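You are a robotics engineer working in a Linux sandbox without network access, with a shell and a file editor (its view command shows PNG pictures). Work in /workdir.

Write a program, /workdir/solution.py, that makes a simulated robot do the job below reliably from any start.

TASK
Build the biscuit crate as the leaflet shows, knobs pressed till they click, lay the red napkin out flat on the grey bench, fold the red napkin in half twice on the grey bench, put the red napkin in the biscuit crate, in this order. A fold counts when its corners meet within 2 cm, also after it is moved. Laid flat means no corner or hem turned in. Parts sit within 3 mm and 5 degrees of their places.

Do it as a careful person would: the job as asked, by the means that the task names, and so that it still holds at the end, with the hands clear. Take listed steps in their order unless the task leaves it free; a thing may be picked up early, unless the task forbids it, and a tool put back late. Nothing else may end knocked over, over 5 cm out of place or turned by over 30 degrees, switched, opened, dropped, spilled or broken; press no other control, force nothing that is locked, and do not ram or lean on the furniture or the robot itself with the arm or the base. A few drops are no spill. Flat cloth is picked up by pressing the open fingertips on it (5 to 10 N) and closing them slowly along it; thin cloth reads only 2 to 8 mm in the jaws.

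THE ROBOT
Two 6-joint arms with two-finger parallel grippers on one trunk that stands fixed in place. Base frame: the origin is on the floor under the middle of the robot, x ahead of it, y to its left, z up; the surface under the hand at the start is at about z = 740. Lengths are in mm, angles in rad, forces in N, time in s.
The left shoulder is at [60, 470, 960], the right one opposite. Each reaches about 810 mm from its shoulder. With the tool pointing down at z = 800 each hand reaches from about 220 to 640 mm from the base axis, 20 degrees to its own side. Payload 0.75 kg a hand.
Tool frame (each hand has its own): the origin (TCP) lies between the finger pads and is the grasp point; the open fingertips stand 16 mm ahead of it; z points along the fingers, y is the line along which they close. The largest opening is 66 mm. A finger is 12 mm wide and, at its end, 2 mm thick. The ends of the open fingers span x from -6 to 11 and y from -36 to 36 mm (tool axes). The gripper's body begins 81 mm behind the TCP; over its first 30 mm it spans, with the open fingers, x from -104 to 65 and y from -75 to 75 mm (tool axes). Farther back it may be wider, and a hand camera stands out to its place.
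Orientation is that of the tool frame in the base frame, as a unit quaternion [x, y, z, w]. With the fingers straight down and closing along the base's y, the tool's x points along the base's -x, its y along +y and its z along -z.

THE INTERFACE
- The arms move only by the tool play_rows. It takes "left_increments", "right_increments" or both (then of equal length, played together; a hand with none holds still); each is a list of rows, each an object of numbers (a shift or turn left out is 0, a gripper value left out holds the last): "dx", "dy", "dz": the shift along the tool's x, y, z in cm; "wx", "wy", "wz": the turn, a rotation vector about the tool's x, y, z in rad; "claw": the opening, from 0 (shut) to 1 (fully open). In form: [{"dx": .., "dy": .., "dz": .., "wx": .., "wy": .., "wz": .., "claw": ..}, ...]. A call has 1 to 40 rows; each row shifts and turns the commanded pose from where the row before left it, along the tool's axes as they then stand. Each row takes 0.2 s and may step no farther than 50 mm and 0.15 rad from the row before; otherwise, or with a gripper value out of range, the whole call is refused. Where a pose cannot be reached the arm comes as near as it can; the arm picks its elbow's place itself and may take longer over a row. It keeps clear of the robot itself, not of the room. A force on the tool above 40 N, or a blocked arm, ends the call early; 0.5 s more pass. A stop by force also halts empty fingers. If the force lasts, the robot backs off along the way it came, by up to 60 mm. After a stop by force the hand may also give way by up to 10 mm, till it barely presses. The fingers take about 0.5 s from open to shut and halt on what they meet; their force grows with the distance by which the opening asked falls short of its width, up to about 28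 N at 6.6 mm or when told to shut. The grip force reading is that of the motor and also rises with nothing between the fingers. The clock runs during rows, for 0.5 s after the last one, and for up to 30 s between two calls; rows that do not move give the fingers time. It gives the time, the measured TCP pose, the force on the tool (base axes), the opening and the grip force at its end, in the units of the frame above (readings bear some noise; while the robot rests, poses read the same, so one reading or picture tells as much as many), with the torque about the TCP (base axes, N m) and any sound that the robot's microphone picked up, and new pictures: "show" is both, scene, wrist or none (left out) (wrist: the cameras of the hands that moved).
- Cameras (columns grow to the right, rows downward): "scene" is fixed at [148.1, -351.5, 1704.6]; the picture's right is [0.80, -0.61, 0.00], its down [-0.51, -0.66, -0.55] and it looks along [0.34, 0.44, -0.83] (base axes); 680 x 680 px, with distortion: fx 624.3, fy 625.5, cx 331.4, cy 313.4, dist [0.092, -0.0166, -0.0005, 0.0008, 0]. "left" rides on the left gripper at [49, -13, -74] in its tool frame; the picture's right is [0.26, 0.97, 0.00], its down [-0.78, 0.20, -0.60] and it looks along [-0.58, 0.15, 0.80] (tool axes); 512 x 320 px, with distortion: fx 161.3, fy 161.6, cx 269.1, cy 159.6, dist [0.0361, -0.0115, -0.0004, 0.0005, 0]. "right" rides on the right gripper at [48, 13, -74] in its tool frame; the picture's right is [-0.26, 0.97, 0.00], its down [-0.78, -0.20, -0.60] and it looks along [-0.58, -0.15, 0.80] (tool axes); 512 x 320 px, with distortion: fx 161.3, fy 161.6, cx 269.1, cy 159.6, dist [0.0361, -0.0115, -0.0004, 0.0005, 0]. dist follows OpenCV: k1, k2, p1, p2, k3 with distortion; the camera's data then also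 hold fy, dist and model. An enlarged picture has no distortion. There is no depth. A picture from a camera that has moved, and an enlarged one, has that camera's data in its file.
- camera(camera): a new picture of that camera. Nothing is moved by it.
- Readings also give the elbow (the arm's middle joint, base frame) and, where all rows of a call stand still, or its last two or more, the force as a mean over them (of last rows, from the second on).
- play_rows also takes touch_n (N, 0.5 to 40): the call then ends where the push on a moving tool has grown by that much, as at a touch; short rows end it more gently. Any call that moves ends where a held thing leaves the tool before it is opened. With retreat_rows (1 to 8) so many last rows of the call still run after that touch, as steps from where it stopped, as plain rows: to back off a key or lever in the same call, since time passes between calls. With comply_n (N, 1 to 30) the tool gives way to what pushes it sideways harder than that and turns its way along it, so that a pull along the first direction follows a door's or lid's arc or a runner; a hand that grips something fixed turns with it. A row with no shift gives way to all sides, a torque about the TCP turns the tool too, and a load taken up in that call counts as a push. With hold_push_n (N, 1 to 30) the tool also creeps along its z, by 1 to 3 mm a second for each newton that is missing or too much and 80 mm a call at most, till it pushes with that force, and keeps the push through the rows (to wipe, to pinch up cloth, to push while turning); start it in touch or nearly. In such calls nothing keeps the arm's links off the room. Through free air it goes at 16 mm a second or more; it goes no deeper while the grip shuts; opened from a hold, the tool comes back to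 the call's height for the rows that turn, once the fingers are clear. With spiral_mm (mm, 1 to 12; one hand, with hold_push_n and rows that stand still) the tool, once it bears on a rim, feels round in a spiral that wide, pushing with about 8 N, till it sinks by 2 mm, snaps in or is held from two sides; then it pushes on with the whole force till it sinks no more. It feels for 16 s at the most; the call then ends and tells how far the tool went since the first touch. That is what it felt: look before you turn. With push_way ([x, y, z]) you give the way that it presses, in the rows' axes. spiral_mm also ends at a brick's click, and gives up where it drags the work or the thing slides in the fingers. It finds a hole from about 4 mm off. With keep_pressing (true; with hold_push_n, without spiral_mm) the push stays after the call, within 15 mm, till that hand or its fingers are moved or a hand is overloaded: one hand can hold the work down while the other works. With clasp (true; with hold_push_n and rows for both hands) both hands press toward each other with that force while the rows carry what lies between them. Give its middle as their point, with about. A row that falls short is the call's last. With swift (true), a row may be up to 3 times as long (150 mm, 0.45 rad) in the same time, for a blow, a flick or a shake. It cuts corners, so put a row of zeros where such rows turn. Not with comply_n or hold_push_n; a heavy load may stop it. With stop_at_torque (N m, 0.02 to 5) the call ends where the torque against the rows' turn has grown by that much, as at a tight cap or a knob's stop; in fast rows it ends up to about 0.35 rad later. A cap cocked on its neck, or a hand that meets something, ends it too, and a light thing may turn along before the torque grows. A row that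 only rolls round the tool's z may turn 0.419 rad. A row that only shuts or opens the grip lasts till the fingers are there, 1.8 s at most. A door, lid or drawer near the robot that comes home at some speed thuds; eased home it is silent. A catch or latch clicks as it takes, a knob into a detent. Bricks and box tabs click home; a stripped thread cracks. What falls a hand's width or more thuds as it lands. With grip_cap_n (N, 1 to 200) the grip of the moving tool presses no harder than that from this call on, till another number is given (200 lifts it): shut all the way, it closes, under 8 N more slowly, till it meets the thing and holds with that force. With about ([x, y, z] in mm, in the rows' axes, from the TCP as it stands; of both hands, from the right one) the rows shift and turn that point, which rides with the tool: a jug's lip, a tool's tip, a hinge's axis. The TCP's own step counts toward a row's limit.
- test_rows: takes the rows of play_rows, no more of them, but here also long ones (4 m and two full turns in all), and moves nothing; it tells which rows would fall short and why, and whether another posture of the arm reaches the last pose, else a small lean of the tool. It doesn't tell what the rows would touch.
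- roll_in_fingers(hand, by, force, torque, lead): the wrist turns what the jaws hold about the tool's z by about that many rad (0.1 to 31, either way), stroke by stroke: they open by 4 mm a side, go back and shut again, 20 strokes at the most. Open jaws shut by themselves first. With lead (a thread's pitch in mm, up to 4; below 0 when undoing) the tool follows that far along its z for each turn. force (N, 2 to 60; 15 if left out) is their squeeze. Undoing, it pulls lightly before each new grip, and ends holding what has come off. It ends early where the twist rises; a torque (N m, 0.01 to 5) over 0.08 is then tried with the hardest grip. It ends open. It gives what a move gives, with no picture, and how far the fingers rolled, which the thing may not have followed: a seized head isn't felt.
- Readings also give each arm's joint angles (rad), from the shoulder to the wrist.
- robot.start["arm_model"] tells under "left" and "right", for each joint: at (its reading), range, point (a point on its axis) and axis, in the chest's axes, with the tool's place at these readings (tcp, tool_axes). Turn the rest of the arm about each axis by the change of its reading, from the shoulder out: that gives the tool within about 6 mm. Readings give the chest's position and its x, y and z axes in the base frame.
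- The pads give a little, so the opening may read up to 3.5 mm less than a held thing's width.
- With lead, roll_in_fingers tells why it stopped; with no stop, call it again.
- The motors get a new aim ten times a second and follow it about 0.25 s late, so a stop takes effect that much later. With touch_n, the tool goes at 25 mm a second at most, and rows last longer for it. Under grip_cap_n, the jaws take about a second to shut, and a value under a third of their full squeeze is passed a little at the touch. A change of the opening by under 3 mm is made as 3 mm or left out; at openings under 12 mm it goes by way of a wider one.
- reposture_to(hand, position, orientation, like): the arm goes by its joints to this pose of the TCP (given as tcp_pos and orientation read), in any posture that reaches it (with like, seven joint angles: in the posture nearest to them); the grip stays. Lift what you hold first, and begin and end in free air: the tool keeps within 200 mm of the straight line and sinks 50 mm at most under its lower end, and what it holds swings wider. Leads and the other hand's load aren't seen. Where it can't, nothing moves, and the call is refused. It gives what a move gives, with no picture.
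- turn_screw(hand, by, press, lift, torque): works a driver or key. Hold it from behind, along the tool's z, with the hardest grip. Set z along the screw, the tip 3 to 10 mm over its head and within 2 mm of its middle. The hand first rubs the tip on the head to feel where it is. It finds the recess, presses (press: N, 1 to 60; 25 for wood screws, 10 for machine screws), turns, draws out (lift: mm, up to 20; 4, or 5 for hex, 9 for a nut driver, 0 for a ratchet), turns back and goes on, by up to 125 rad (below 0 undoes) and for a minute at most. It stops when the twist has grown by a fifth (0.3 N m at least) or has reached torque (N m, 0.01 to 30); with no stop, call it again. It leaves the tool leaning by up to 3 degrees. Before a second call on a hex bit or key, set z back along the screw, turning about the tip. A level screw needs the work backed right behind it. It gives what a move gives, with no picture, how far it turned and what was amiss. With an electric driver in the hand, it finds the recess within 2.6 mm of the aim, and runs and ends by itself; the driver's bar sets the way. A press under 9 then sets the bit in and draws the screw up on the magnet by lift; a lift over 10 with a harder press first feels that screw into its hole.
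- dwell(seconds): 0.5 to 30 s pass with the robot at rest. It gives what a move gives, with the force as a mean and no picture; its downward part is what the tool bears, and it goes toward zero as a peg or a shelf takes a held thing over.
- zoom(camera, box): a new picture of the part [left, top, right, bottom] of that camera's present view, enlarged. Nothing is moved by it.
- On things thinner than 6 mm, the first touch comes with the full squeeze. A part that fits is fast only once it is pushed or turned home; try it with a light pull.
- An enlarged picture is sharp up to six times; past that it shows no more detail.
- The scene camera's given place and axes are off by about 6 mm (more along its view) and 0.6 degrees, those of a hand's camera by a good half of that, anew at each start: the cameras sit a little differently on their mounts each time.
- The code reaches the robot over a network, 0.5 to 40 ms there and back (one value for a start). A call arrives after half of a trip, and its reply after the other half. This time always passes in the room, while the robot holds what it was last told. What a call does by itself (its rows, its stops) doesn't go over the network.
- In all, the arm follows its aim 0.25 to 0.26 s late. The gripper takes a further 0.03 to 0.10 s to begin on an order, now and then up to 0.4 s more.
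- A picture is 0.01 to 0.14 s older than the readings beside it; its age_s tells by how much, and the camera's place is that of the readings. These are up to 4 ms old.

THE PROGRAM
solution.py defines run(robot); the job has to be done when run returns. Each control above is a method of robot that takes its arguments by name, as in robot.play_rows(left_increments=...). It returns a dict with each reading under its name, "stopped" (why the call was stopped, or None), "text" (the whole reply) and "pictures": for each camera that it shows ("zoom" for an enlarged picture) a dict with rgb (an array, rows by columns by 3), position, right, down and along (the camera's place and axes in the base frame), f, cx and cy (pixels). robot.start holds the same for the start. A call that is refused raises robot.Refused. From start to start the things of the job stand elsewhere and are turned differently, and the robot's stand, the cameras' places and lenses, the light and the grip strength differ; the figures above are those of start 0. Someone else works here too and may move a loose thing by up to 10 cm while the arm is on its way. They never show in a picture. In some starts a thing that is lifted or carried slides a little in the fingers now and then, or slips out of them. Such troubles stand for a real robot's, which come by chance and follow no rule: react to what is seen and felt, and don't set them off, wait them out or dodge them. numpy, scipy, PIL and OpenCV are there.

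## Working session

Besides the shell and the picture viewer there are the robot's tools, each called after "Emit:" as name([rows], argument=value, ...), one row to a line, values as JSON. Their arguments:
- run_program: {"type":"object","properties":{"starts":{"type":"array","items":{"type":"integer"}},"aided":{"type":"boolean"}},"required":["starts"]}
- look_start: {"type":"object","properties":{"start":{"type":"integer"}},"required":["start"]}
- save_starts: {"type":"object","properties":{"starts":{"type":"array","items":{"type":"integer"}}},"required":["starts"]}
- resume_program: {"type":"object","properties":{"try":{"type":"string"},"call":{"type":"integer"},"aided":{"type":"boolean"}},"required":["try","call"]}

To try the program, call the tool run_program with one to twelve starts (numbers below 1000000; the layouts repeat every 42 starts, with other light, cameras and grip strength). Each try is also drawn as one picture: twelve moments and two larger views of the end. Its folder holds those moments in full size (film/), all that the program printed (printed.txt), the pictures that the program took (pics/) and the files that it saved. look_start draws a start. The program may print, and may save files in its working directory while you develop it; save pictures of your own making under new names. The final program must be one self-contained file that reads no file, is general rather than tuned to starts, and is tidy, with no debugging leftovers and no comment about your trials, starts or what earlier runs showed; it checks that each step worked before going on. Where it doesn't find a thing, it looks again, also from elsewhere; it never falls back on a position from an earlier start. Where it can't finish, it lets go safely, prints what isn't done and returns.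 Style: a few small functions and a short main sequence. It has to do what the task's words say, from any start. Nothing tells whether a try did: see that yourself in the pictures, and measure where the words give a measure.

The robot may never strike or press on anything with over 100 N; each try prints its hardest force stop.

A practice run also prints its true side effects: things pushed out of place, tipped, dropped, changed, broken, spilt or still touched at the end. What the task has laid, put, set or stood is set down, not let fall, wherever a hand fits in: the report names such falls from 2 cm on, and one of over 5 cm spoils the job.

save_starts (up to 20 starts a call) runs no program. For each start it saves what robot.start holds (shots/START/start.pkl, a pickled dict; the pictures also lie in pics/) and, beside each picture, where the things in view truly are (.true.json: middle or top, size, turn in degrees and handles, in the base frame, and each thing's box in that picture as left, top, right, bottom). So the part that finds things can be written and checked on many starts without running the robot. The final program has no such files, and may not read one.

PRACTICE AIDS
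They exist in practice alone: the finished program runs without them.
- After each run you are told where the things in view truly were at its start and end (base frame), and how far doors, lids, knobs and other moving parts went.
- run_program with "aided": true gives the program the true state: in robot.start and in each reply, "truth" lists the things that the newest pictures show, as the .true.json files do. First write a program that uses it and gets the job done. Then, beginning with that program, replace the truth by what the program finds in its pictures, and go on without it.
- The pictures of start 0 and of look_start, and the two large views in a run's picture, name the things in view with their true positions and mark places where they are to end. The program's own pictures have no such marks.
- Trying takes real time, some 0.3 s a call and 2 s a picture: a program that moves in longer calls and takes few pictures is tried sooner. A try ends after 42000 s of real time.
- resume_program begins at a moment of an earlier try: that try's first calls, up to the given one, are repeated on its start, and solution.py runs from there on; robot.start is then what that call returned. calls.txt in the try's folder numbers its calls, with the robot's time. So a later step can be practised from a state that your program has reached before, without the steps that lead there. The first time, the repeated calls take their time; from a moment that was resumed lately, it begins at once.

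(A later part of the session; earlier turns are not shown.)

```bash
cd /workdir; cat lib/l_napkin.py lib/m_hold.py
```

```text
# ---------------------------------------------------------------- seeing the napkin

SIDE, CHECK, STRIPE = 327.0, 38.5, 12.0  # the napkin's side, and the pitch and width of its pale stripes
DOT = 1.5                                # mm to a pixel of the map
MAP = np.stack(np.meshgrid(np.arange(190, 730, DOT), np.arange(-700, 380, DOT), [BENCH + 1]), -1)[:, :, 0]


def weave(u, v):
    """The dye at a point, measured from the napkin's white corner: 0 is white or off the napkin, 1 is red."""
    inside = (np.minimum(u, v) > 0) & (np.maximum(u, v) < SIDE)
    return np.float32(inside * (0.5 * (u % CHECK > STRIPE) + 0.5 * (v % CHECK > STRIPE)))


def disc(radius):
    return cv2.getStructuringElement(cv2.MORPH_ELLIPSE, (2 * int(radius / DOT) + 1,) * 2)


def sample(chart, points):
    """The values of a map at a sheet of points."""
    return cv2.remap(np.float32(chart), np.float32((points[..., :2] - MAP[0, 0, :2]) / DOT), None, cv2.INTER_LINEAR)


def patch(T, half):
    """A square sheet of points round the origin of T, one for each pixel."""
    span = np.arange(-int(half / DOT), int(half / DOT) + 1) * DOT
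    return apply(T, np.stack(np.meshgrid(span, span, [0]), -1)[:, :, 0])


def unlike(dye, free, pattern, weights):
    """For each place of a pattern on a map, how much they differ where the view is free, and how much of the view is free."""
    over = lambda chart, kernel: cv2.filter2D(np.float32(chart), -1, np.float32(kernel), borderType=cv2.BORDER_CONSTANT)
    seen = np.maximum(over(free, weights), 1e-3)
    squares = over(free * dye ** 2, weights) - 2 * over(free * dye, weights * pattern) + over(free, weights * pattern ** 2)
    return np.sqrt(np.maximum(squares, 0) / seen), seen / weights.sum()


class Look:
    """The bench as it would look from straight above: its dye, where the view is free, and where the napkin is."""

    def __init__(self, things, picture, eye, floor=0.0, forearm=()):
        at = np.float32(picture.project(MAP + floor * Z, eye) - 0.5)
        flat = lambda image: cv2.remap(np.float32(image), at, None, cv2.INTER_LINEAR)
        hidden = (paint(things, lambda p: picture.project(p, eye), eye, tuple(picture.size)) >= 0) | (picture.likeness("robot") > 0.5)
        for point in forearm:
            radius = 26 * picture.f / max(apply(inv(eye), point)[2], 50)
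            hidden |= cv2.circle(np.zeros(hidden.shape, np.uint8), picture.project(point, eye).astype(int).tolist(), int(radius), 1, -1) > 0
        self.free = flat(~ndimage.binary_dilation(ndimage.binary_opening(hidden, iterations=2), iterations=3)) > 0.99
        self.dye = flat(picture.likeness("pink") + picture.likeness("red")) * self.free / 2
        cloth = (self.dye > 0.25) & (cv2.dilate(np.uint8(self.dye > 0.75), disc(14)) > 0)
        labels = ndimage.label(cv2.morphologyEx(np.uint8(cloth), cv2.MORPH_CLOSE, disc(9)))[0]
        self.mask = ndimage.binary_fill_holes(labels == 1 + np.argmax(np.bincount(labels.ravel(), minlength=2)[1:]))
        self.points = MAP[self.mask]
        self.area = len(self.points) * DOT ** 2
        self.whole = self.area > 0.1 * SIDE ** 2 and np.sum(cv2.dilate(np.uint8(self.mask), disc(6)) & ~self.free) < 0.004 * len(self.points)
        self.picture, self.eye = picture, eye #D

    def outline(self):
        pixels = max(cv2.findContours(np.uint8(self.mask), cv2.RETR_EXTERNAL, cv2.CHAIN_APPROX_NONE)[0], key=len)[:, 0]
        return ndimage.gaussian_filter1d(MAP[pixels[:, 1], pixels[:, 0]], 2, axis=0, mode="wrap")

    def rim(self):
        """Places all round the outline, each with the heading into the cloth and how well the stripes run with the outline there."""
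        outline, places = self.outline(), []
        for point, way in list(zip(outline, np.roll(outline, -14, axis=0) - np.roll(outline, 14, axis=0)))[::8]:
            inward = max(heading(way) + 90, heading(way) - 90, key=lambda h: sample(self.mask, patch(frame(point + 9 * level(h)), 6)).sum())
            dye = sample(self.dye, patch(frame(point + 27 * level(inward), turn(Z, inward)), 26))
            places.append((point, inward, (dye.mean(0).var() + dye.mean(1).var()) / (dye.var() + 1e-3)))
        return places

    def corners(self):
        """The napkin's own corners that lie open on the bench, the clearest first: how unlike the pattern each is,
        and its pose (x and y along its hems)."""
        window = tuple(slice(s.start, s.stop, 2) for s in ndimage.find_objects(cv2.dilate(np.uint8(self.mask), disc(45)))[0])
        trials = []
        for number, angle in itertools.product(range(4), range(0, 360, 4)):
            local = patch(frame(R=turn(Z, -angle)), 58)
            depth = local[..., :2].min(-1)
            weights = (depth > -13) * ramp(np.linalg.norm(local, axis=-1), 58, 30)
            uv = (local - [SIDE / 2, SIDE / 2, 0]) @ turn(Z, 90 * number).T + SIDE / 2
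            pattern = cv2.GaussianBlur(weave(uv[..., 0], uv[..., 1]), (0, 0), 1.2)
            differs, seen = unlike(self.dye[window], self.free[window], pattern[::2, ::2], weights[::2, ::2])
            trials.append(np.where(seen > 0.85, differs, 1))
        least, which = np.min(trials, axis=0), np.argmin(trials, axis=0)
        best = (least < 0.2) & (least == ndimage.minimum_filter(least, int(30 / DOT)))
        found = [(float(d), frame(p, turn(Z, 4 * (k % 90)))) for d, p, k in zip(least[best], MAP[window][best], which[best])]
        return sorted(found, key=lambda corner: corner[0])

    def squares(self, least=0.55):
        """The middles of the red squares, of which at least so much is to be seen."""
        _, _, stats, middles = cv2.connectedComponentsWithStats(np.uint8(self.mask & (self.dye > 0.75)), connectivity=4)
        share = stats[:, 4] * (DOT / (CHECK - STRIPE)) ** 2
        return MAP[0, 0, :2] + DOT * middles[(share > least) & (share < 1.45)]

    def edge(self, point, inward):
        """Where the napkin begins along a line through a point; None if it does not begin near there."""
        steps = np.arange(-36, 37.0)
        line_up = apply(frame(point, turn(Z, inward)), np.stack(np.meshgrid(steps, np.arange(-13, 14), [0]), -1)[:, :, 0])
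        cloth = (2 * (sample(self.dye, line_up).mean(0) > 0.2) - 1) * (sample(self.free, line_up).mean(0) > 0.5)
        at = np.argmin(np.cumsum(cloth))
        if 8 <= at < len(steps) - 9 and cloth[at - 8:at].mean() < -0.5 < 0.5 < cloth[at + 1:at + 9].mean():
            return point + (steps[at] + 0.5) * level(inward)

    def box(self):
        """The four corners of the napkin as it lies: near right, far right, far left, near left."""
        points = np.c_[cv2.boxPoints(cv2.minAreaRect(np.float32(self.points[:, :2]))), [BENCH + 1] * 4]
        return self.trued(points[[np.argmax(points @ level(wrap(heading(points[1] - points[0]), 90) + a)) for a in (-135, -45, 45, 135)]])

    def trued(self, points):
        """Four rough corners, each moved on to the edges next to it where these are to be seen."""
        corners = points.copy()
        for i, side in itertools.product(range(4), (-1, 1)):
            along, across = (unit(points[(i + k) % 4] - points[i]) for k in (side, -side))
            found = self.edge(points[i] + 30 * along + 8 * across, heading(across))
            corners[i] += 0 if found is None else (found - points[i]) @ across * across
        return corners


def grid_of(places):
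    """Numbers the middles of red squares by row and column, from 0. Also gives the grid's two steps."""
    steps = (places[:, None] - places).reshape(-1, 2) @ [1, 1j]
    axes = turn(Z, np.degrees(np.angle((steps[np.abs(np.abs(steps) - CHECK) < 5] ** 4).sum())) / 4)[:2, :2]
    checks = places @ axes / CHECK
    numbers = np.round(checks - np.angle(np.exp(2j * np.pi * checks).sum(0)) / (2 * np.pi))
    return numbers - numbers.min(0), CHECK * axes.T


def lies_flat(look):
    """Whether all the napkin's squares are to be seen, in rows of their full length, with no corner or hem missing round them."""
    places = look.squares()
    log('   squares', len(places), 'area', look.area / SIDE ** 2)
    if len(places) != 64:
        return False
    numbers, steps = grid_of(places)
    if np.any(numbers.max(0) != 7) or len(np.unique(numbers, axis=0)) < 64:
        return False
    rows, bends = places[np.lexsort(numbers.T)].reshape(8, 8, 2), places - numbers @ steps
    shortest = np.linalg.norm([rows[0] - rows[-1], rows[:, 0] - rows[:, -1]], axis=-1).min()

    def spread(checks):
        weights = np.exp(-2.5 * np.linalg.norm(checks[..., None, :] - numbers, axis=-1))
        return checks @ steps + weights @ bends / weights.sum(-1, keepdims=True)

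    uv = np.stack(np.meshgrid(*[np.arange(-9, SIDE + 9, DOT)] * 2, indexing="ij"), -1)
    pattern, checks = weave(uv[..., 0], uv[..., 1]), (uv - (CHECK + STRIPE) / 2) / CHECK
    sheets = [sample(look.dye, spread(np.where(flips, 7 - checks, checks))) for flips in itertools.product((0, 1), repeat=2)]
    dye = min(sheets, key=lambda sheet: np.abs(sheet - pattern).mean())
    missing = cv2.distanceTransform(np.uint8((dye < 0.15) & (cv2.blur(pattern, (3, 3)) > 0.2)), cv2.DIST_L2, 5).max() * DOT
    log('   flat: ripple', float(np.ptp(bends, axis=0).max()), 'missing', float(missing), 'short', float(7 * CHECK - shortest))
    return missing < 6.5 and shortest > 7 * CHECK - 11


def look_with(cell, arm, middle, half, floor=0.0):
    """A look at a square of the bench with a hand's camera, or with the scene camera."""
    picture, eye = cell.views([np.r_[middle[:2], BENCH] + block([-half, half], [-half, half], [0])], [arm] if arm else [], not arm)[0]
    things = [thing for thing in cell.things if thing is not cell.base or not floor]
    look = Look(things, picture, eye.T, floor, () if arm else cell.right.bones(cell.right.joints)[1])
    draw_look(look, middle, half)
    return look


def look_over(cell, arm, spot, half=190, floor=0.0):
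    """A look from above with a free hand."""
    target = np.r_[spot[:2], BENCH]
    poses = [aimed(arm, target, 140 + half, heading(arm.shoulder - target), elevation) for elevation in (88 if floor else 75, 65, 55, 45)]
    arm.swing(next((T for T in poses if arm.posture(T) is not None), poses[-1]))
    arm.grip(OPENING, 1)
    return look_with(cell, arm, target, half, floor)


def find_napkin(cell, near=(455, 0), half=360):
    """Looks for the napkin with the scene camera, and with the hands' cameras where that does not show all of it."""
    cell.room_over = relief(cell.things)
    clear_view(cell, near)
    looks = [look_with(cell, None, near, half)]
    for spot in ((480, -250), (620, -400), (470, 80)):
        park(*cell.arms)
        if looks[-1].whole:
            return looks[-1]
        spot = looks[-1].points.mean(0) if looks[-1].area > 0.04 * SIDE ** 2 else spot
        looks.append(look_over(cell, cell.left if spot[1] > -120 else cell.right, spot, 260))
    park(*cell.arms)
    look = max(looks, key=lambda look: look.area)
    if look.area < 0.1 * SIDE ** 2:
        raise Failed("the napkin is not to be seen")
    return look


# ---------------------------------------------------------------- holding the napkin
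# A stance is a tool pose as six numbers that can be blended: the place of the fingertips,
# the hand's lean (a level rotation vector) and its turn about the upright (degrees).

TIPS = frame([3.75, 0, TIP])             # the middle of the fingers' ends, in the tool's frame
HOVER = BENCH + 115
BRINK = 256.0                            # fingertips are set down beyond this, clear of the bench's edge
LEANS = np.arange(-0.72, 0.73, 0.08)
DEPTH = 30.0                             # how much of a single hem a hand takes
GRIPS = {1: 2.0, 2: 3.0, 4: 3.0}         # the opening that holds so many layers without creasing them


def side_of(arm):
    return 1 if arm.side == "left" else -1


def tipped(toward, angle):
    """The lean that takes the hand's body toward a level direction."""
    return angle * np.cross(Z, toward)[:2]


def posed(stance):
    return frame(stance[:3], rotation([*stance[3:5], 0]) @ pointing_down(stance[5])) @ inv(TIPS)


def within_roll(arm, point, yaw, limit=180):
    """The turn about the upright as the wrist has to reach it, with the hand at a point."""
    waist = heading(point - arm.shoulder)
    return waist + np.clip(wrap(yaw - waist), -limit, limit)


def stance_of(arm):
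    axes, point = arm.goal[:3, :3], (arm.goal @ TIPS)[:3, 3]
    lean = unit(np.cross(-Z, axes[:, 2])) * np.arccos(np.clip(-axes[2, 2], -1, 1))
    return np.r_[point, lean[:2], within_roll(arm, point, heading(-rotation(-lean) @ axes[:, 0]))]


def moved(stance, by):
    return stance + np.r_[by, 0, 0, 0]


def eased(arm, stance):
    """The stance with the hand leaning back toward its shoulder as far as the arm needs."""
    def effort(tilt):
        q = arm.posture(posed(stance + tilt * back))
        return np.inf if q is None else strain(q) + 3 * tilt ** 2
    back = np.r_[0, 0, 0, np.cross(level(heading(stance[:3] - arm.shoulder)), Z)]
    return stance + min(np.arange(0, 1.4, 0.06), key=effort) * back


def holding(arm, point, inward, lean=(0, 0)):
    """A stance with the fingertips at a point and the inner finger toward a heading."""
    return eased(arm, np.r_[point, lean, within_roll(arm, np.array(point), inward - 90 * arm.inner, 160)])


def at_height(arm, height):
    now = stance_of(arm)
    return eased(arm, moved(now, (BENCH + height - now[2]) * Z))


def unblocked(arms):
    """After a stop: cloth that shifts in the fingers is no reason to break off, but anything else is."""
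    arm = next(iter(arms))
    if "left the tool" not in arm.stopped:
        raise Failed("a hand has met something")
    return arm


def glide(routes, step=14.0, rest=1, width=None, **options):
    """Takes one or both hands through their stances, in step with each other."""
    paths = {arm: [stance_of(arm)] for arm in routes}
    for stops in zip(*routes.values()):
        changes = [np.abs(stop - path[-1]) for stop, path in zip(stops, paths.values())]
        count = 1 + int(max(max(np.linalg.norm(d[:3]) / step, np.hypot(*d[3:5]) / 0.08, d[5] / 6) for d in changes))
        for stop, path in zip(stops, paths.values()):
            path += list(np.linspace(path[-1], stop, count + 1)[1:])
    paths = {arm: [posed(s) for s in path[1:] + path[-1:] * rest] for arm, path in paths.items()}
    while not play(paths, width, **options):
        arm = unblocked(paths)
        done = np.argmin([np.linalg.norm(gap(arm.pose, T)[:3]) for T in paths[arm]])
        paths = {arm: path[done:] for arm, path in paths.items()}


def bear(arms, force):
    """Has the fingertips, which rest on something, press on it with this force."""
    aims = {}
    for arm in arms:
        start, arm.goal = arm.aim, shifted(arm.goal, (arm.pose[2, 3] - arm.goal[2, 3]) * Z)
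        arm.aims([arm.goal], False)
        step = gap(start, arm.leaning(-force * Z))
        aims[arm] = [nudged(start, k * step) for k in (0, 0.25, 0.5, 0.75, 1, 1)]
    send({arm: [arm.goal] for arm in arms}, aims)


def come_near(stances, width):
    glide({arm: [moved(stance, 12 * Z)] for arm, stance in stances.items()}, width=width)
    for arm in stances:
        arm.settle()


def touch(stances):
    """Sets the fingertips down afresh, wherever they stand."""
    glide({arm: [moved(stance_of(arm), max(stance[2] + 7 - stance_of(arm)[2], 0) * Z), moved(stance, 7 * Z), moved(stance, -5 * Z)]
           for arm, stance in stances.items()}, 3, 2)


def lift_off(arms, height, **options):
    for arm in arms:
        arm.trim = np.zeros(6)
    glide({arm: [moved(stance_of(arm), k ** 1.6 * height * Z) for k in np.linspace(0.2, 1, 6)] for arm in arms}, rest=0, **options)


def back_off(arms, height=100):
    glide({arm: [at_height(arm, max(height, stance_of(arm)[2] - BENCH))] for arm in arms}, 20, 0)


def footing(cell, arm, spot, inward, opening, inners=(1, -1), leans=LEANS, floor=0.0):
    """The easiest way to set both fingertips on the bench round a spot, in line with a heading:
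    its cost, the stance, and which finger is ahead."""
    hand, ways = hand_points(opening), [(np.inf, None, 0)]
    for inner, lean in itertools.product(inners, leans if spot[0] - abs(level(inward)[0]) * opening / 2 > BRINK else ()):
        stance = np.r_[spot[:2], BENCH + floor + 2 + 5 * abs(lean), lean * level(inward)[:2], within_roll(arm, spot, inward - 90 * inner)]
        cost = 4 * lean ** 2 + column(arm, posed(stance), HOVER)[0]
        if cost < ways[-1][0] and cell.room_over(apply(posed(stance), hand[hand[:, 2] < -5])) > 8:
            ways.append((cost, stance, inner))
    return ways[-1]


def tilted(arm, stance, slope):
    """The stance with the inner fingertip raised and the outer one lowered."""
    return stance + np.r_[0, 0, 0, tipped(-arm.inner * level(stance[5] + 90), slope), 0]


def tip_height(arm, finger):
    """How high the inner (1) or the outer (-1) fingertip is."""
    return apply(arm.pose @ TIPS, finger * arm.inner * (arm.width / 2 + 1) * Y)[2]


def straddle(stances, opening, layers):
    """Presses the outer fingertip of each hand on the bench and the inner one on the cloth, having felt how high each is.
    Gives how much higher the inner one is set."""
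    come_near(stances, opening)
    touch({arm: tilted(arm, stance, (3 + 0.7 * layers) / opening) for arm, stance in stances.items()})
    bench = {arm: tip_height(arm, -1) for arm in stances}
    stances = {arm: moved(stance, (bench[arm] - BENCH) * Z) for arm, stance in stances.items()}
    touch({arm: tilted(arm, stance, (0.7 * layers - 2.5) / opening) for arm, stance in stances.items()})
    rises = {arm: np.clip(tip_height(arm, 1) - bench[arm] + 0.7, 0, 7) for arm in stances}
    touch({arm: tilted(arm, stance, rises[arm] / opening) for arm, stance in stances.items()})
    bear(stances, 6)
    log('  straddle', *[np.array([bench[a] - BENCH, rises[a] - 0.7, tip_height(a, -1) - bench[a], tip_height(a, 1) - bench[a]]) for a in stances])
    return rises


def set_jaws(arms, *widths):
    """Works the fingers while the hands stay as they are."""
    send({arm: [arm.goal] for arm in arms}, {arm: [arm.aim] * (len(widths) + 1) for arm in arms}, widths, grip_cap_n=200)


def gather(rises, opening):
    """Nearly shuts each hand with both fingertips kept down, while it drifts toward the inner one."""
    starts = {arm: (tilted(arm, stance_of(arm), -rise / opening), arm.trim) for arm, rise in rises.items()}
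    pose = lambda arm, w: posed(moved(tilted(arm, starts[arm][0], rises[arm] / max(w, 0.55 * opening)),
                                      (opening - w) / 4 * arm.inner * level(starts[arm][0][5] + 90)))
    for _ in range(3):
        widths = np.r_[np.arange(max(arm.width for arm in rises) - 4, 16, -4), 14]
        for arm in rises:
            arm.trim = starts[arm][1]
        if play({arm: [pose(arm, w) for w in widths] for arm in rises}, widths, False, grip_cap_n=200) or "force" in arm.stopped:
            return


def clamp(arms, layers):
    """Shuts the hands on so many layers. A fold that stands across the jaws is let loose once, so that it tips over."""
    set_jaws(arms, GRIPS[layers], GRIPS[layers])
    log('  clamp', [(arm.width, arm.squeeze) for arm in arms])
    for arm in arms:
        if arm.width > GRIPS[layers] + 4:
            log('  JAM', arm.side, arm.width)
            set_jaws([arm], min(arm.width + 5, OPENING), GRIPS[layers], GRIPS[layers])


def nip(stances, opening, layers):
    """Presses the open fingertips on the cloth and shuts them slowly, so that a ridge rises between them."""
    come_near(stances, opening)
    touch(stances)
    bear(stances, P.get('press', 6))
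    set_jaws(stances, *np.arange(opening - 4, 12, -4))
    clamp(stances, layers)
    w = [arm.width for arm in stances] #D
    lift_off(stances, 30, grip_cap_n=2 + 3 * layers)
    log('  PINCHED', w, [arm.width for arm in stances], [arm.squeeze for arm in stances])


def scoop(cell, hems, depth=DEPTH, layers=1, inners=None, leans=None):
    """Takes the napkin by a place on its edge for each hand (given with the heading into the cloth): one finger pins it,
    the other slides in over the bench and pushes the edge up against the first. False if an edge is not there."""
    opening = min(depth + 16, OPENING)

    def plan(arm, point, inners):
        inward = hems[arm][1]
        spot = point + (depth + 1 - opening / 2) * level(inward)
        cost, stance, arm.inner = footing(cell, arm, spot, inward, opening, inners, [leans[arm]] if leans else LEANS)
        log('  plan', arm.side, cost, stance, arm.inner)
        return stance

    stances = {arm: plan(arm, hems[arm][0], [inners[arm]] if inners else (1, -1)) for arm in hems}
    if any(stance is None for stance in stances.values()):
        return False
    for arm, stance in stances.items():
        swing_over(arm, posed(stance), HOVER)
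    glide({arm: [moved(stance, 55 * Z)] for arm, stance in stances.items()}, 20, 2, OPENING)
    edges = {arm: look_with(cell, arm, hem[0], 60).edge(*hem) for arm, hem in hems.items()}
    log('  edges', *hems.values(), *edges.values())
    stances = {arm: None if edge is None else plan(arm, edge, [arm.inner]) for arm, edge in edges.items()}
    if any(stance is None for stance in stances.values()):
        back_off(hems)
        return False
    gather(straddle(stances, opening, layers), opening)
    clamp(hems, layers)
    w = [arm.width for arm in hems] #D
    lift_off(hems, 24, grip_cap_n=2 + 3 * layers)
    log('  SCOOPED', depth, w, [arm.width for arm in hems], [arm.squeeze for arm in hems])
    peek(hems, 'up')
    return True


def pluck(cell, arm, spot, floor=0.0):
    """Pinches the napkin up from above. False if the hand cannot get there."""
    ways = (footing(cell, arm, spot, inward, 34, floor=floor) for inward in cell.chance.uniform(0, 180, 4))
    _, stance, arm.inner = min(ways, key=lambda way: way[0])
    if stance is None:
        return False
    swing_over(arm, posed(stance), HOVER + 10 * floor)
    nip({arm: stance}, 34, 1)
    return True


def got_hold(*arms):
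    """Whether each of the hands feels cloth between its fingers. If not, they let go."""
    if all(arm.squeeze > 0.25 for arm in arms):
        return True
    let_go(*arms)
    return False


def let_go(*arms):
    """Opens the hands just over the bench, so that what they hold springs out flat."""
    if any(stance_of(arm)[2] > BENCH + 45 for arm in arms):
        glide({arm: [at_height(arm, 28)] for arm in arms}, 10)
    any(play({arm: [arm.goal] * 3 for arm in arms}, 60, grip_cap_n=200) for _ in range(2))
    back_off(arms)


def roll_out(arms, ahead, far, opening=50.0, clear=100):
    """Opens the hands low over the bench while the rear finger goes on toward a heading and tips the held hem over."""
    shares, paths = np.array([0.1, 0.25, 0.45, 0.7, 1, 1]), {}
    widths = 5 + (opening - 5) * np.minimum(1.5 * shares, 1)
    for arm in arms:
        front = arm.goal[:3, 1] * (arm.goal[:3, 1] @ level(ahead)) * [1, 1, 0]
        paths[arm] = [posed(eased(arm, moved(stance_of(arm), k * (far * level(ahead) + 6 * Z) + w / 2 * front))) for k, w in zip(shares, widths)]
    while not play(paths, widths, grip_cap_n=200):
        unblocked(arms)
        paths, widths = {arm: path[-3:] for arm, path in paths.items()}, widths[-3:]
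    back_off(arms, clear)


def slide(routes):
    """Sets the shut fingertips of one or both hands on the napkin, and draws it along through their stances."""
    for arm, route in routes.items():
        swing_over(arm, posed(route[0]), HOVER)
    firsts = {arm: route[0] for arm, route in routes.items()}
    come_near(firsts, 0)
    touch(firsts)
    bear(routes, 1.5)
    glide({arm: [moved(stance, (stance_of(arm)[2] - route[0][2]) * Z) for stance in route[1:]] for arm, route in routes.items()}, 7)
    lift_off(routes, 40)
    back_off(routes)
```

```bash
cd /workdir; cat lib/o_fold.py lib/p_main.py; cat exp/full.py exp/w3.py; cat mk.sh; cat lib/dev.py
```

```text
# ---------------------------------------------------------------- folding the napkin and putting it in

STRIP_AT = frame(MIDDLE + 15 * Y, turn(Z, -90))     # x points from the crease to the hems
CRATE_ASIDE = frame([378, -402, BENCH], turn(Z, -3))


def neat(look, layers):
    """Whether the napkin lies as one rectangle of the size that so many layers make, with the squares of its top layer in their rows."""
    corners, places = look.box(), look.squares(0.42)
    excess = np.sort(np.linalg.norm(corners - np.roll(corners, 1, axis=0), axis=1)) - SIDE / np.array([2, 2, layers / 2, layers / 2])
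    numbers, steps = grid_of(places)
    bends = places - numbers @ steps
    regular = len(np.unique(numbers[np.linalg.norm(bends - np.median(bends, axis=0), axis=1) < 9], axis=0))
    log('NEAT', layers, excess, 'squares', len(places), 'regular', regular, np.sort(np.linalg.norm(bends - np.median(bends, axis=0), axis=1))[-6:])
    if ORACLE[0] is not None: return ORACLE[0] #D
    return regular >= 64 / layers - 2 and np.all(excess > -12) and np.all(excess < [14, 16, 20, 26])


def laid_corners(cell, layers):
    """The corners of the napkin, which has to lie flat or neatly folded."""
    look = find_napkin(cell, (450, 0), 290)
    gaps(cell.robot, 'laid%d' % layers, layers)
    if not (neat(look, layers) if layers > 1 else lies_flat(look)):
        raise Failed("the napkin is not neatly folded")
    return look.box()


def pinch_middle(cell, corners, layers):
    """Pinches up a ridge across the middle of the napkin, with a hand at each end of it."""
    ends, opening = np.array([corners[2:].mean(0), corners[:2].mean(0)]), P.get('opening', 44)
    across = unit(ends[0] - ends[1])
    inward, stances = heading(across) - 90, {}
    for arm, end in zip(cell.arms, ends):
        inner, leans = side_of(arm) * (3 - 2 * layers), -side_of(arm) * np.arange(0.2 * layers - 0.1, 0.65, 0.1)
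        _, stances[arm], arm.inner = footing(cell, arm, end - P.get('inset', 20) * side_of(arm) * across, inward, opening, [inner], leans)
        if stances[arm] is None:
            raise Failed("the napkin is out of reach")
        swing_over(arm, posed(stances[arm]), HOVER)
    nip(stances, opening, 2 * layers)
    gaps(cell.robot, 'pinched')
    peek(stances, 'up')
    return got_hold(*stances)


def lay_double(cell, layers):
    """Lifts the ridge till both halves hang side by side, and draws them down on to the bench toward the robot."""
    starts = {arm: stance_of(arm) for arm in cell.arms}
    span = np.linalg.norm(np.subtract(*starts.values())[:2])
    lean = lambda arm, k: tipped(side_of(arm) * Y, 0.2 * layers - 0.1) + tipped(-X, k * P.get('lean', 0.5 if layers == 1 else 0.12))
    route = lambda *stops: {arm: [holding(arm, [x, side_of(arm) * span / 2, BENCH + up], 0, lean(arm, k)) for x, up, k in stops] for arm in starts}
    glide({arm: [moved(start, 140 * Z)] for arm, start in starts.items()}, 12, 0)
    glide(route((560, 190, 0)), 14, 4)
    gaps(cell.robot, 'hung')
    glide(route((545, 150, 0), (490, 110, 0.3), (430, 55, 0.7), (385, 26, 1), (350, 17, 1)), 10, 2)
    gaps(cell.robot, 'down')
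    peek(cell.arms, 'down')
    glide({arm: [moved(stance_of(arm), [-8, 0, 3])] for arm in cell.arms}, 3, 2, 24, grip_cap_n=200)
    glide({arm: [moved(stance_of(arm), [-22, 0, 18]), moved(stance_of(arm), [-22, 0, 90])] for arm in cell.arms}, 10)
    gaps(cell.robot, 'out')


def turn_strip(cell, corners):
    """Turns the once folded napkin on the bench till one of its ends is toward the robot and its hems are on the right."""
    sides = corners - np.roll(corners, 1, axis=0)
    start = frame(corners.mean(0), turn(Z, wrap(heading(max(sides, key=np.linalg.norm)) + 135, 180) - 45))
    poses = [nudged(start, k * gap(start, STRIP_AT)) @ np.diag([1, 1 + 0.02 * k, 1, 1]) for k in np.linspace(0, 1, 10)]
    slide({arm: [eased(arm, np.r_[apply(T, spot)[:2], BENCH + 3, tipped(side_of(arm) * Y, 0.28), yaw + heading(T[:, 0])]) for T in poses]
           for arm, spot, yaw in ((cell.left, (0, 110, 0), 90), (cell.right, (-30, -120, 0), 45))})


def fold(cell, layers):
    for _ in range(5):
        corners = laid_corners(cell, layers)
        if layers == 2 and not (in_place(corners) and np.linalg.norm(corners[3] - corners[0]) < 0.7 * SIDE):
            turn_strip(cell, corners)
        elif pinch_middle(cell, corners, layers):
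            return lay_double(cell, layers)
    raise Failed("the napkin is not folded")


def take_folded(cell):
    """Takes the folded napkin by the place where its four corners meet, having drawn it to where the hand can stand upright there."""
    arm = cell.right
    for _ in range(5 * (P.get('way') == 'B')):
        corners = laid_corners(cell, 4)
        crease = corners[[0, 3]].mean(0)
        inward = heading(corners.mean(0) - crease)
        if scoop(cell, {arm: (crease, inward)}, 36, 4, {arm: -1}, {arm: 0}):
            gaps(cell.robot, 'scooped')
            now = stance_of(arm)[:3]
            return glide({arm: [holding(arm, now + along * level(inward) + up * Z, inward) for along, up in ((20, 50), (80, 130), (90, 290))]}, 12)
    for _ in range(5):
        corners = laid_corners(cell, 4)
        inward, by = heading(corners[3] - corners[1]), [490, -115, BENCH + 1] - corners[1]
        if np.linalg.norm(by) > 50:
            lead = max(corners, key=lambda corner: corner @ by)
            first = holding(arm, lead + 42 * unit(corners.mean(0) - lead) + 3 * Z, heading(lead - arm.shoulder) + 90 * arm.inner)
            slide({arm: [first, eased(arm, moved(first, by))]})
        elif scoop(cell, {arm: (corners[1], inward)}, 54, 4, {arm: 1}, {arm: 0}):
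            gaps(cell.robot, 'scooped')
            now = stance_of(arm)[:3]
            return glide({arm: [holding(arm, now + along * level(inward) + up * Z, inward) for along, up in ((25, 60), (110, 180), (120, 290))]}, 12)
    raise Failed("the folded napkin is not taken up")


def put_in(cell):
    """Lays the hanging napkin down from one corner of the crate toward the opposite one."""
    arm = cell.right

    def route(*stops):
        diagonal = cell.base.T @ frame(FLOOR * Z, turn(Z, 0 if P.get('way') == 'B' else 135))
        return {arm: [holding(arm, apply(diagonal, [along, 0, up]), heading(diagonal[:, 0])) for along, up in stops]}

    take_folded(cell)
    gaps(cell.robot, 'hang')
    glide(route((70, 320)))
    watch_from(cell, 100)
    find_crate(cell)
    if P.get('way') == 'B':
        glide(route((80, 240), (92, 165)), 10, 3)
        glide(route((90, 135), (55, 112), (10, 78), (-30, 40), (-48, 15)), 8, 2)
    else:
        glide(route((70, 320), (100, 215)), 10, 3)
        glide(route((100, 190), (62, 140), (15, 88), (-26, 44), (-44, 13)), 8, 2)
    gaps(cell.robot, 'laid', cam='left')
    peek([arm], 'laid', 90)
    roll_out([arm], heading(cell.base.T[:, 0]) - (180 if P.get('way') == 'B' else 45), 20 if P.get('way') == 'B' else 28, 20 if P.get('way') == 'B' else 24, 180)
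    look = look_in_crate(cell)
    gaps(cell.robot, 'in', 4, 'right')
    if not neat(look, 4):
        raise Failed("the napkin does not lie folded in the crate")


def look_in_crate(cell):
    return look_over(cell, cell.right, cell.base.T[:3, 3], 150, FLOOR + 3)


def take_out(cell):
    """Sees to it that the napkin is not in the crate."""
    for _ in range(6):
        back_off([cell.right], 180)
        look = look_in_crate(cell)
        inside = look.points[np.abs(apply(inv(cell.base.T), look.points)[:, :2]).max(1) < 110]
        if len(inside) * DOT ** 2 < 0.03 * SIDE ** 2:
            return
        spot = 0.6 * cell.base.T[:3, 3] + 0.4 * cell.chance.choice(inside)
        if pluck(cell, cell.right, spot, FLOOR + 2) and got_hold(cell.right):
            trail(cell.right, (320, 150), (500, -150))
            let_go(cell.right)


# ---------------------------------------------------------------- the job

def free_hands(cell):
    """Sets down whatever the hands hold, and takes them clear."""
    room_over = relief(cell.things)
    for arm in cell.arms:
        for elsewhere in (False, True):
            with contextlib.suppress(Failed, cell.robot.Refused):
                if 1 < arm.width < 27 and arm.squeeze > 0.25:
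                    if elsewhere:
                        arm.swing(frame([400, 330 * side_of(arm), CARRY + 25], pointing_down()))
                    spare = room_over(apply(arm.goal, hand_points(arm.width))) - 26
                    glide({arm: [at_height(arm, stance_of(arm)[2] - BENCH - max(spare, 0))]}, 10)
                break
        with contextlib.suppress(Failed, cell.robot.Refused):
            any(arm.play([arm.goal] * 3, max(arm.width, 36), grip_cap_n=200) for _ in range(2))
            back_off([arm], 170)
    for arm in cell.arms:
        with contextlib.suppress(Failed, cell.robot.Refused):
            park(arm)


def persist(cell, step, tries, undo=None):
    """Does a step. After a failure it frees the hands, undoes what is in the way, and begins the step anew."""
    for attempt in range(tries):
        try:
            if attempt and undo:
                undo(cell)
            return step(cell)
        except (Failed, cell.robot.Refused) as reason:
            log('RETRY', step.__name__, reason)
            if attempt == tries - 1 or not cell.has_time():
                raise
            free_hands(cell)


def build_crate(cell):
    parts = survey(cell)
    for arm in cell.arms:
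        calibrate(cell, arm, cell.base)
        park(arm)
    persist(cell, put_aside, 3)
    move_crate(cell, cell.left, CRATE_AT, 9)
    build_walls(cell, parts)
    checkpoint(cell, 'walls')
    if persist(cell, fit_knobs, 3):
        print("Not done: a knob is on its peg but was not heard to click.")


def make_room(cell):
    """Moves the crate from between the hands to the right."""
    put_aside(cell)
    move_crate(cell, cell.right, CRATE_ASIDE, 13)


def stow_napkin(cell):
    lay_flat(cell)
    checkpoint(cell, 'flat')
    fold(cell, 1)
    checkpoint(cell, 'once')
    fold(cell, 2)
    checkpoint(cell, 'twice')
    put_in(cell)


def run(robot):
    robot = Spy(robot) #D
    cell = Cell(robot)
    try:
        build_crate(cell)
        checkpoint(cell, 'built')
        persist(cell, make_room, 3)
        checkpoint(cell, 'room')
        persist(cell, stow_napkin, 30, take_out)
        log('DONE')
    except (Failed, robot.Refused) as reason:
        print(f"Not done: {reason}.")
        log('FAILED', reason)
    free_hands(cell)


PATIENCE = 2000.0; P['oracle'] = 24; PEEK[0] = False
_build, _peek = build_crate, peek
def build_crate(cell):
    try: _build(cell)
    except (Failed, cell.robot.Refused) as e:
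        log('BUILD FAILED', e); print('BUILD FAILED', e); free_hands(cell)
_fold = fold
def fold(cell, layers):
    PEEK[0] = True
    try: _fold(cell, layers)
    finally: PEEK[0] = False


def run(robot):
    robot = Spy(robot); next_params()
    cell = restore(robot, '/workdir/runs/' + P['from'], P.get('call')); L, R = cell.arms
    cell.room_over = relief(cell.things)
    try:
        exec(open('/workdir/exp/' + P['do']).read(), {**globals(), **locals()})
    except Failed as e:
        log('FAILED', e); print('FAILED', e)
#!/bin/bash
# usage: mk.sh exp-file
cd /workdir; cat lib/[a-z]_*.py lib/dev.py "$@" > solution.py; python3 -c "import ast;ast.parse(open('solution.py').read())"


import time, pickle, os
np.set_printoptions(precision=1, suppress=True, linewidth=200)
LOG = open('log.txt', 'w')
CLOCK = [0.0, 0]; SEEN = {}
def log(*a):
    print('%4.0f #%d' % tuple(CLOCK), *['%.2f' % x if isinstance(x, float) else x for x in a], file=LOG); LOG.flush()
class Spy:
    def __init__(s, robot): s.r = robot; s.start = robot.start; s.Refused = robot.Refused
    def __getattr__(s, n):
        f = getattr(s.r, n)
        def g(**k):
            CLOCK[1] += 1
            r = f(**k)
            if 'clock' in r: CLOCK[0] = r['clock']
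            if P.get('jaws') and 'left_width' in r: log('      jaws', n, {a: b for a, b in k.items() if 'incr' not in a and n == 'play_rows'}, [np.round([row['claw'] * 66 for row in v if 'claw' in row][-2:], 1).tolist() for a, v in k.items() if 'incr' in a], r['left_width'], r['left_grasp_force'], '|', r['right_width'], r['right_grasp_force'])
            for name in {t['name'] for t in r.get('truth', [])}:
                for c in [np.array(t['centre']) for t in r['truth'] if t['name'] == name and 'centre' in t and 'napkin' not in name]:
                    old = SEEN.setdefault(name, [])
                    if all(np.linalg.norm(c - o) > 12 for o in old):
                        old.append(c)
                        if c[2] < 800 and CLOCK[1] > 8: log('   TRUTH', name, c)
            if r.get('stopped'): log('   STOP', n, r['stopped'][:150])
            for l in r.get('text', '').split('\n'):
                if 'out of reach' in l: log('   SHORT', l[:200])
            for l in r.get('text', '').split('\n'):
                if 'sound' in l or 'hear' in l: log('   SOUND', l[:150])
            return r
        return g
def rep(a, tag=''):
    g = gap(a.goal, a.pose)
    log(tag, a.side[0], 'p', a.pose[:3, 3], 'err', g[:3], np.degrees(g[3:]), 'F', a.force, 'w', a.width)
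def truths(robot, cam='scene'):
    return robot.camera(camera=cam).get('truth', [])
def truth(robot, name, cam='scene'):
    return [t for t in truths(robot, cam) if t['name'] == name]
def true_frame(t,z=740,dyaw=90):
    return frame([*t['centre'][:2],z],turn(Z,t['yaw']+dyaw))
def deg(g): return np.r_[g[:3], np.degrees(g[3:])]
def draw(name, views, things, others=()):
    ims=[]
    for pic, eye in views:
        im = pic.rgb.copy()
        for t in things:
            pts,px,n,free=visible_edges(t,list(things)+[o for o in others if o not in things],pic,eye.T,False)
            for p,f in zip(px,free):
                x,y=p.astype(int); im[y:y+2,x:x+2]=(0,255,255) if f else (0,0,255)
        k=400/im.shape[0]
        ims.append(cv2.resize(im,None,fx=k,fy=k,interpolation=cv2.INTER_AREA if k<1 else cv2.INTER_CUBIC))
    cv2.imwrite('v%04d_%s.jpg' % (CLOCK[1], name), np.hstack(ims)[..., ::-1])
def checkpoint(cell, name):
    import copy
    r = cell.robot
    for o in (cell, cell.scene, *cell.arms, *[a.camera for a in cell.arms]): o.robot = None
    shapes = {id(globals()[n]): n for n in ('BASE', 'RAIL', 'RED', 'CREAM', 'GREEN', 'KNOB', 'RACK')}
    state = dict(call=CLOCK[1], scene_eye=cell.scene_eye, things=[(t.T, shapes[id(t.shape)], cell.built.get(t)) for t in cell.things],
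                 arms=[{k: v for k, v in a.__dict__.items() if k not in ('camera', 'robot', 'holding')} for a in cell.arms], start=r.start)
    for o in (cell, cell.scene, *cell.arms, *[a.camera for a in cell.arms]): o.robot = r
    pickle.dump(state, open('%s%d.pkl' % (name, CLOCK[1]), 'wb')); log('CHECKPOINT', name)
def restore(robot, path, call=None):
    state = pickle.load(open(path, 'rb')); now = robot.start
    robot.start = state['start']; CLOCK[1] = call or state['call']
    cell = Cell(robot); cell.scene_eye = state['scene_eye']
    for a, d in zip(cell.arms, state['arms']): a.__dict__.update(d)
    if call:
        now = robot.dwell(seconds=0.5)
        for a in cell.arms:
            a.read(now); a.goal, a.q, a.aim, a.at, a.trim = a.pose, a.joints, a.told(a.joints), a.joints, np.zeros(6)
    for T, n, place in state['things']:
        t = Guess(T, globals()[n]); cell.things.append(t)
        if place is not None: cell.built[t] = place
        if n == 'BASE': cell.base = t
        if n == 'RACK': cell.rack = t
    return cell
def draw_look(look, middle, half, name='look', marks=()):
    h = half * 1.15; n = 330 if half > 120 else 200
    xs = middle[0] + np.linspace(h, -h, n); ys = middle[1] + np.linspace(h, -h, n)
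    P = np.stack(np.broadcast_arrays(xs[:, None], ys[None, :], 741.), -1)
    im = cv2.remap(look.picture.rgb, (look.picture.project(P, look.eye) - 0.5).astype(np.float32), None, cv2.INTER_LINEAR)
    px = lambda p: (int((middle[1] + h - p[1]) * (n - 1) / (2 * h)), int((middle[0] + h - p[0]) * (n - 1) / (2 * h)))
    for T in marks:
        if np.ndim(T) == 1: cv2.circle(im, px(T), 3, (0, 0, 255), 1)
        else:
            for d in (X, Y): cv2.line(im, px(T[:3, 3]), px(apply(T, 30 * d)), (0, 0, 255), 1)
    cv2.imwrite(('v%04d_%s.jpg' if half > 120 or PEEK[0] else 'h%04d_%s.jpg') % (CLOCK[1], name), im[..., ::-1])
    p = look.picture
    if not marks: pickle.dump(dict(rgb=p.rgb, f=p.f, centre=p.centre, eye=look.eye, white=p.white, middle=middle, half=half), open('v%04d_%s.pkl' % (CLOCK[1], name), 'wb'))
def snap(arm, at, tag, half=55):
    pic = arm.camera.shoot(arm.camera.box_round(np.asarray(at) + block([-half, half], [-half, half], [0, 25]), arm.eye(arm.joints), 0))
    cv2.imwrite('p%04d_%s.jpg' % (CLOCK[1], tag), pic.rgb[..., ::-1])
ORACLE = [None]
def gaps(robot, tag, layers=0, cam='scene'):
    t = nap(robot, tag, cam); ORACLE[0] = None
    if t:
        C = np.array(t['own_corners'])
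        g = [round(float(np.linalg.norm(C[i] - C[j]))) for i, j in ((0, 1), (0, 2), (0, 3), (1, 2), (1, 3), (2, 3))]
        log('      gaps', tag, g)
        if layers > 1 and P.get('oracle'): ORACLE[0] = (sorted(g)[1] if layers == 2 else max(g)) <= P['oracle']
def nap(robot, tag='', cam='scene'):
    if 'truth' not in robot.start: return
    r = robot.camera(camera=cam)
    if tag in ('hang2', 'end') or tag[:1] == '!': cv2.imwrite('v%04d_s_%s.jpg' % (CLOCK[1], tag), np.asarray(r['pictures'][cam]['rgb'])[..., ::-1])
    for t in r.get('truth', []):
        if 'napkin' in t['name']:
            log('   NAP', tag, np.array(t['own_corners']).astype(int).tolist(), t['lies_open'], t['top_z']); return t
PEEK = [False]; P = {}
def peek(arms, tag, half=40):
    if PEEK[0]:
        for a in arms: snap(a, stance_of(a)[:3] - 8 * Z, tag + a.side[0], half); rep(a, '    ' + tag)
def next_params():
    import json
    todo = json.load(open('/workdir/tmp/params.json')); json.dump(todo[1:], open('/workdir/tmp/params.json', 'w'))
    P.update(todo[0]); log('PARAMS', todo[0])
def zoomed(cell, at, tag, half=200):
    pic = cell.scene.shoot(cell.scene.box_round(np.asarray(at) + block([-half, half], [-half, half], [0]), cell.scene_eye, 0))
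    cv2.imwrite('p%04d_%s.jpg' % (CLOCK[1], tag), pic.rgb[..., ::-1])
```

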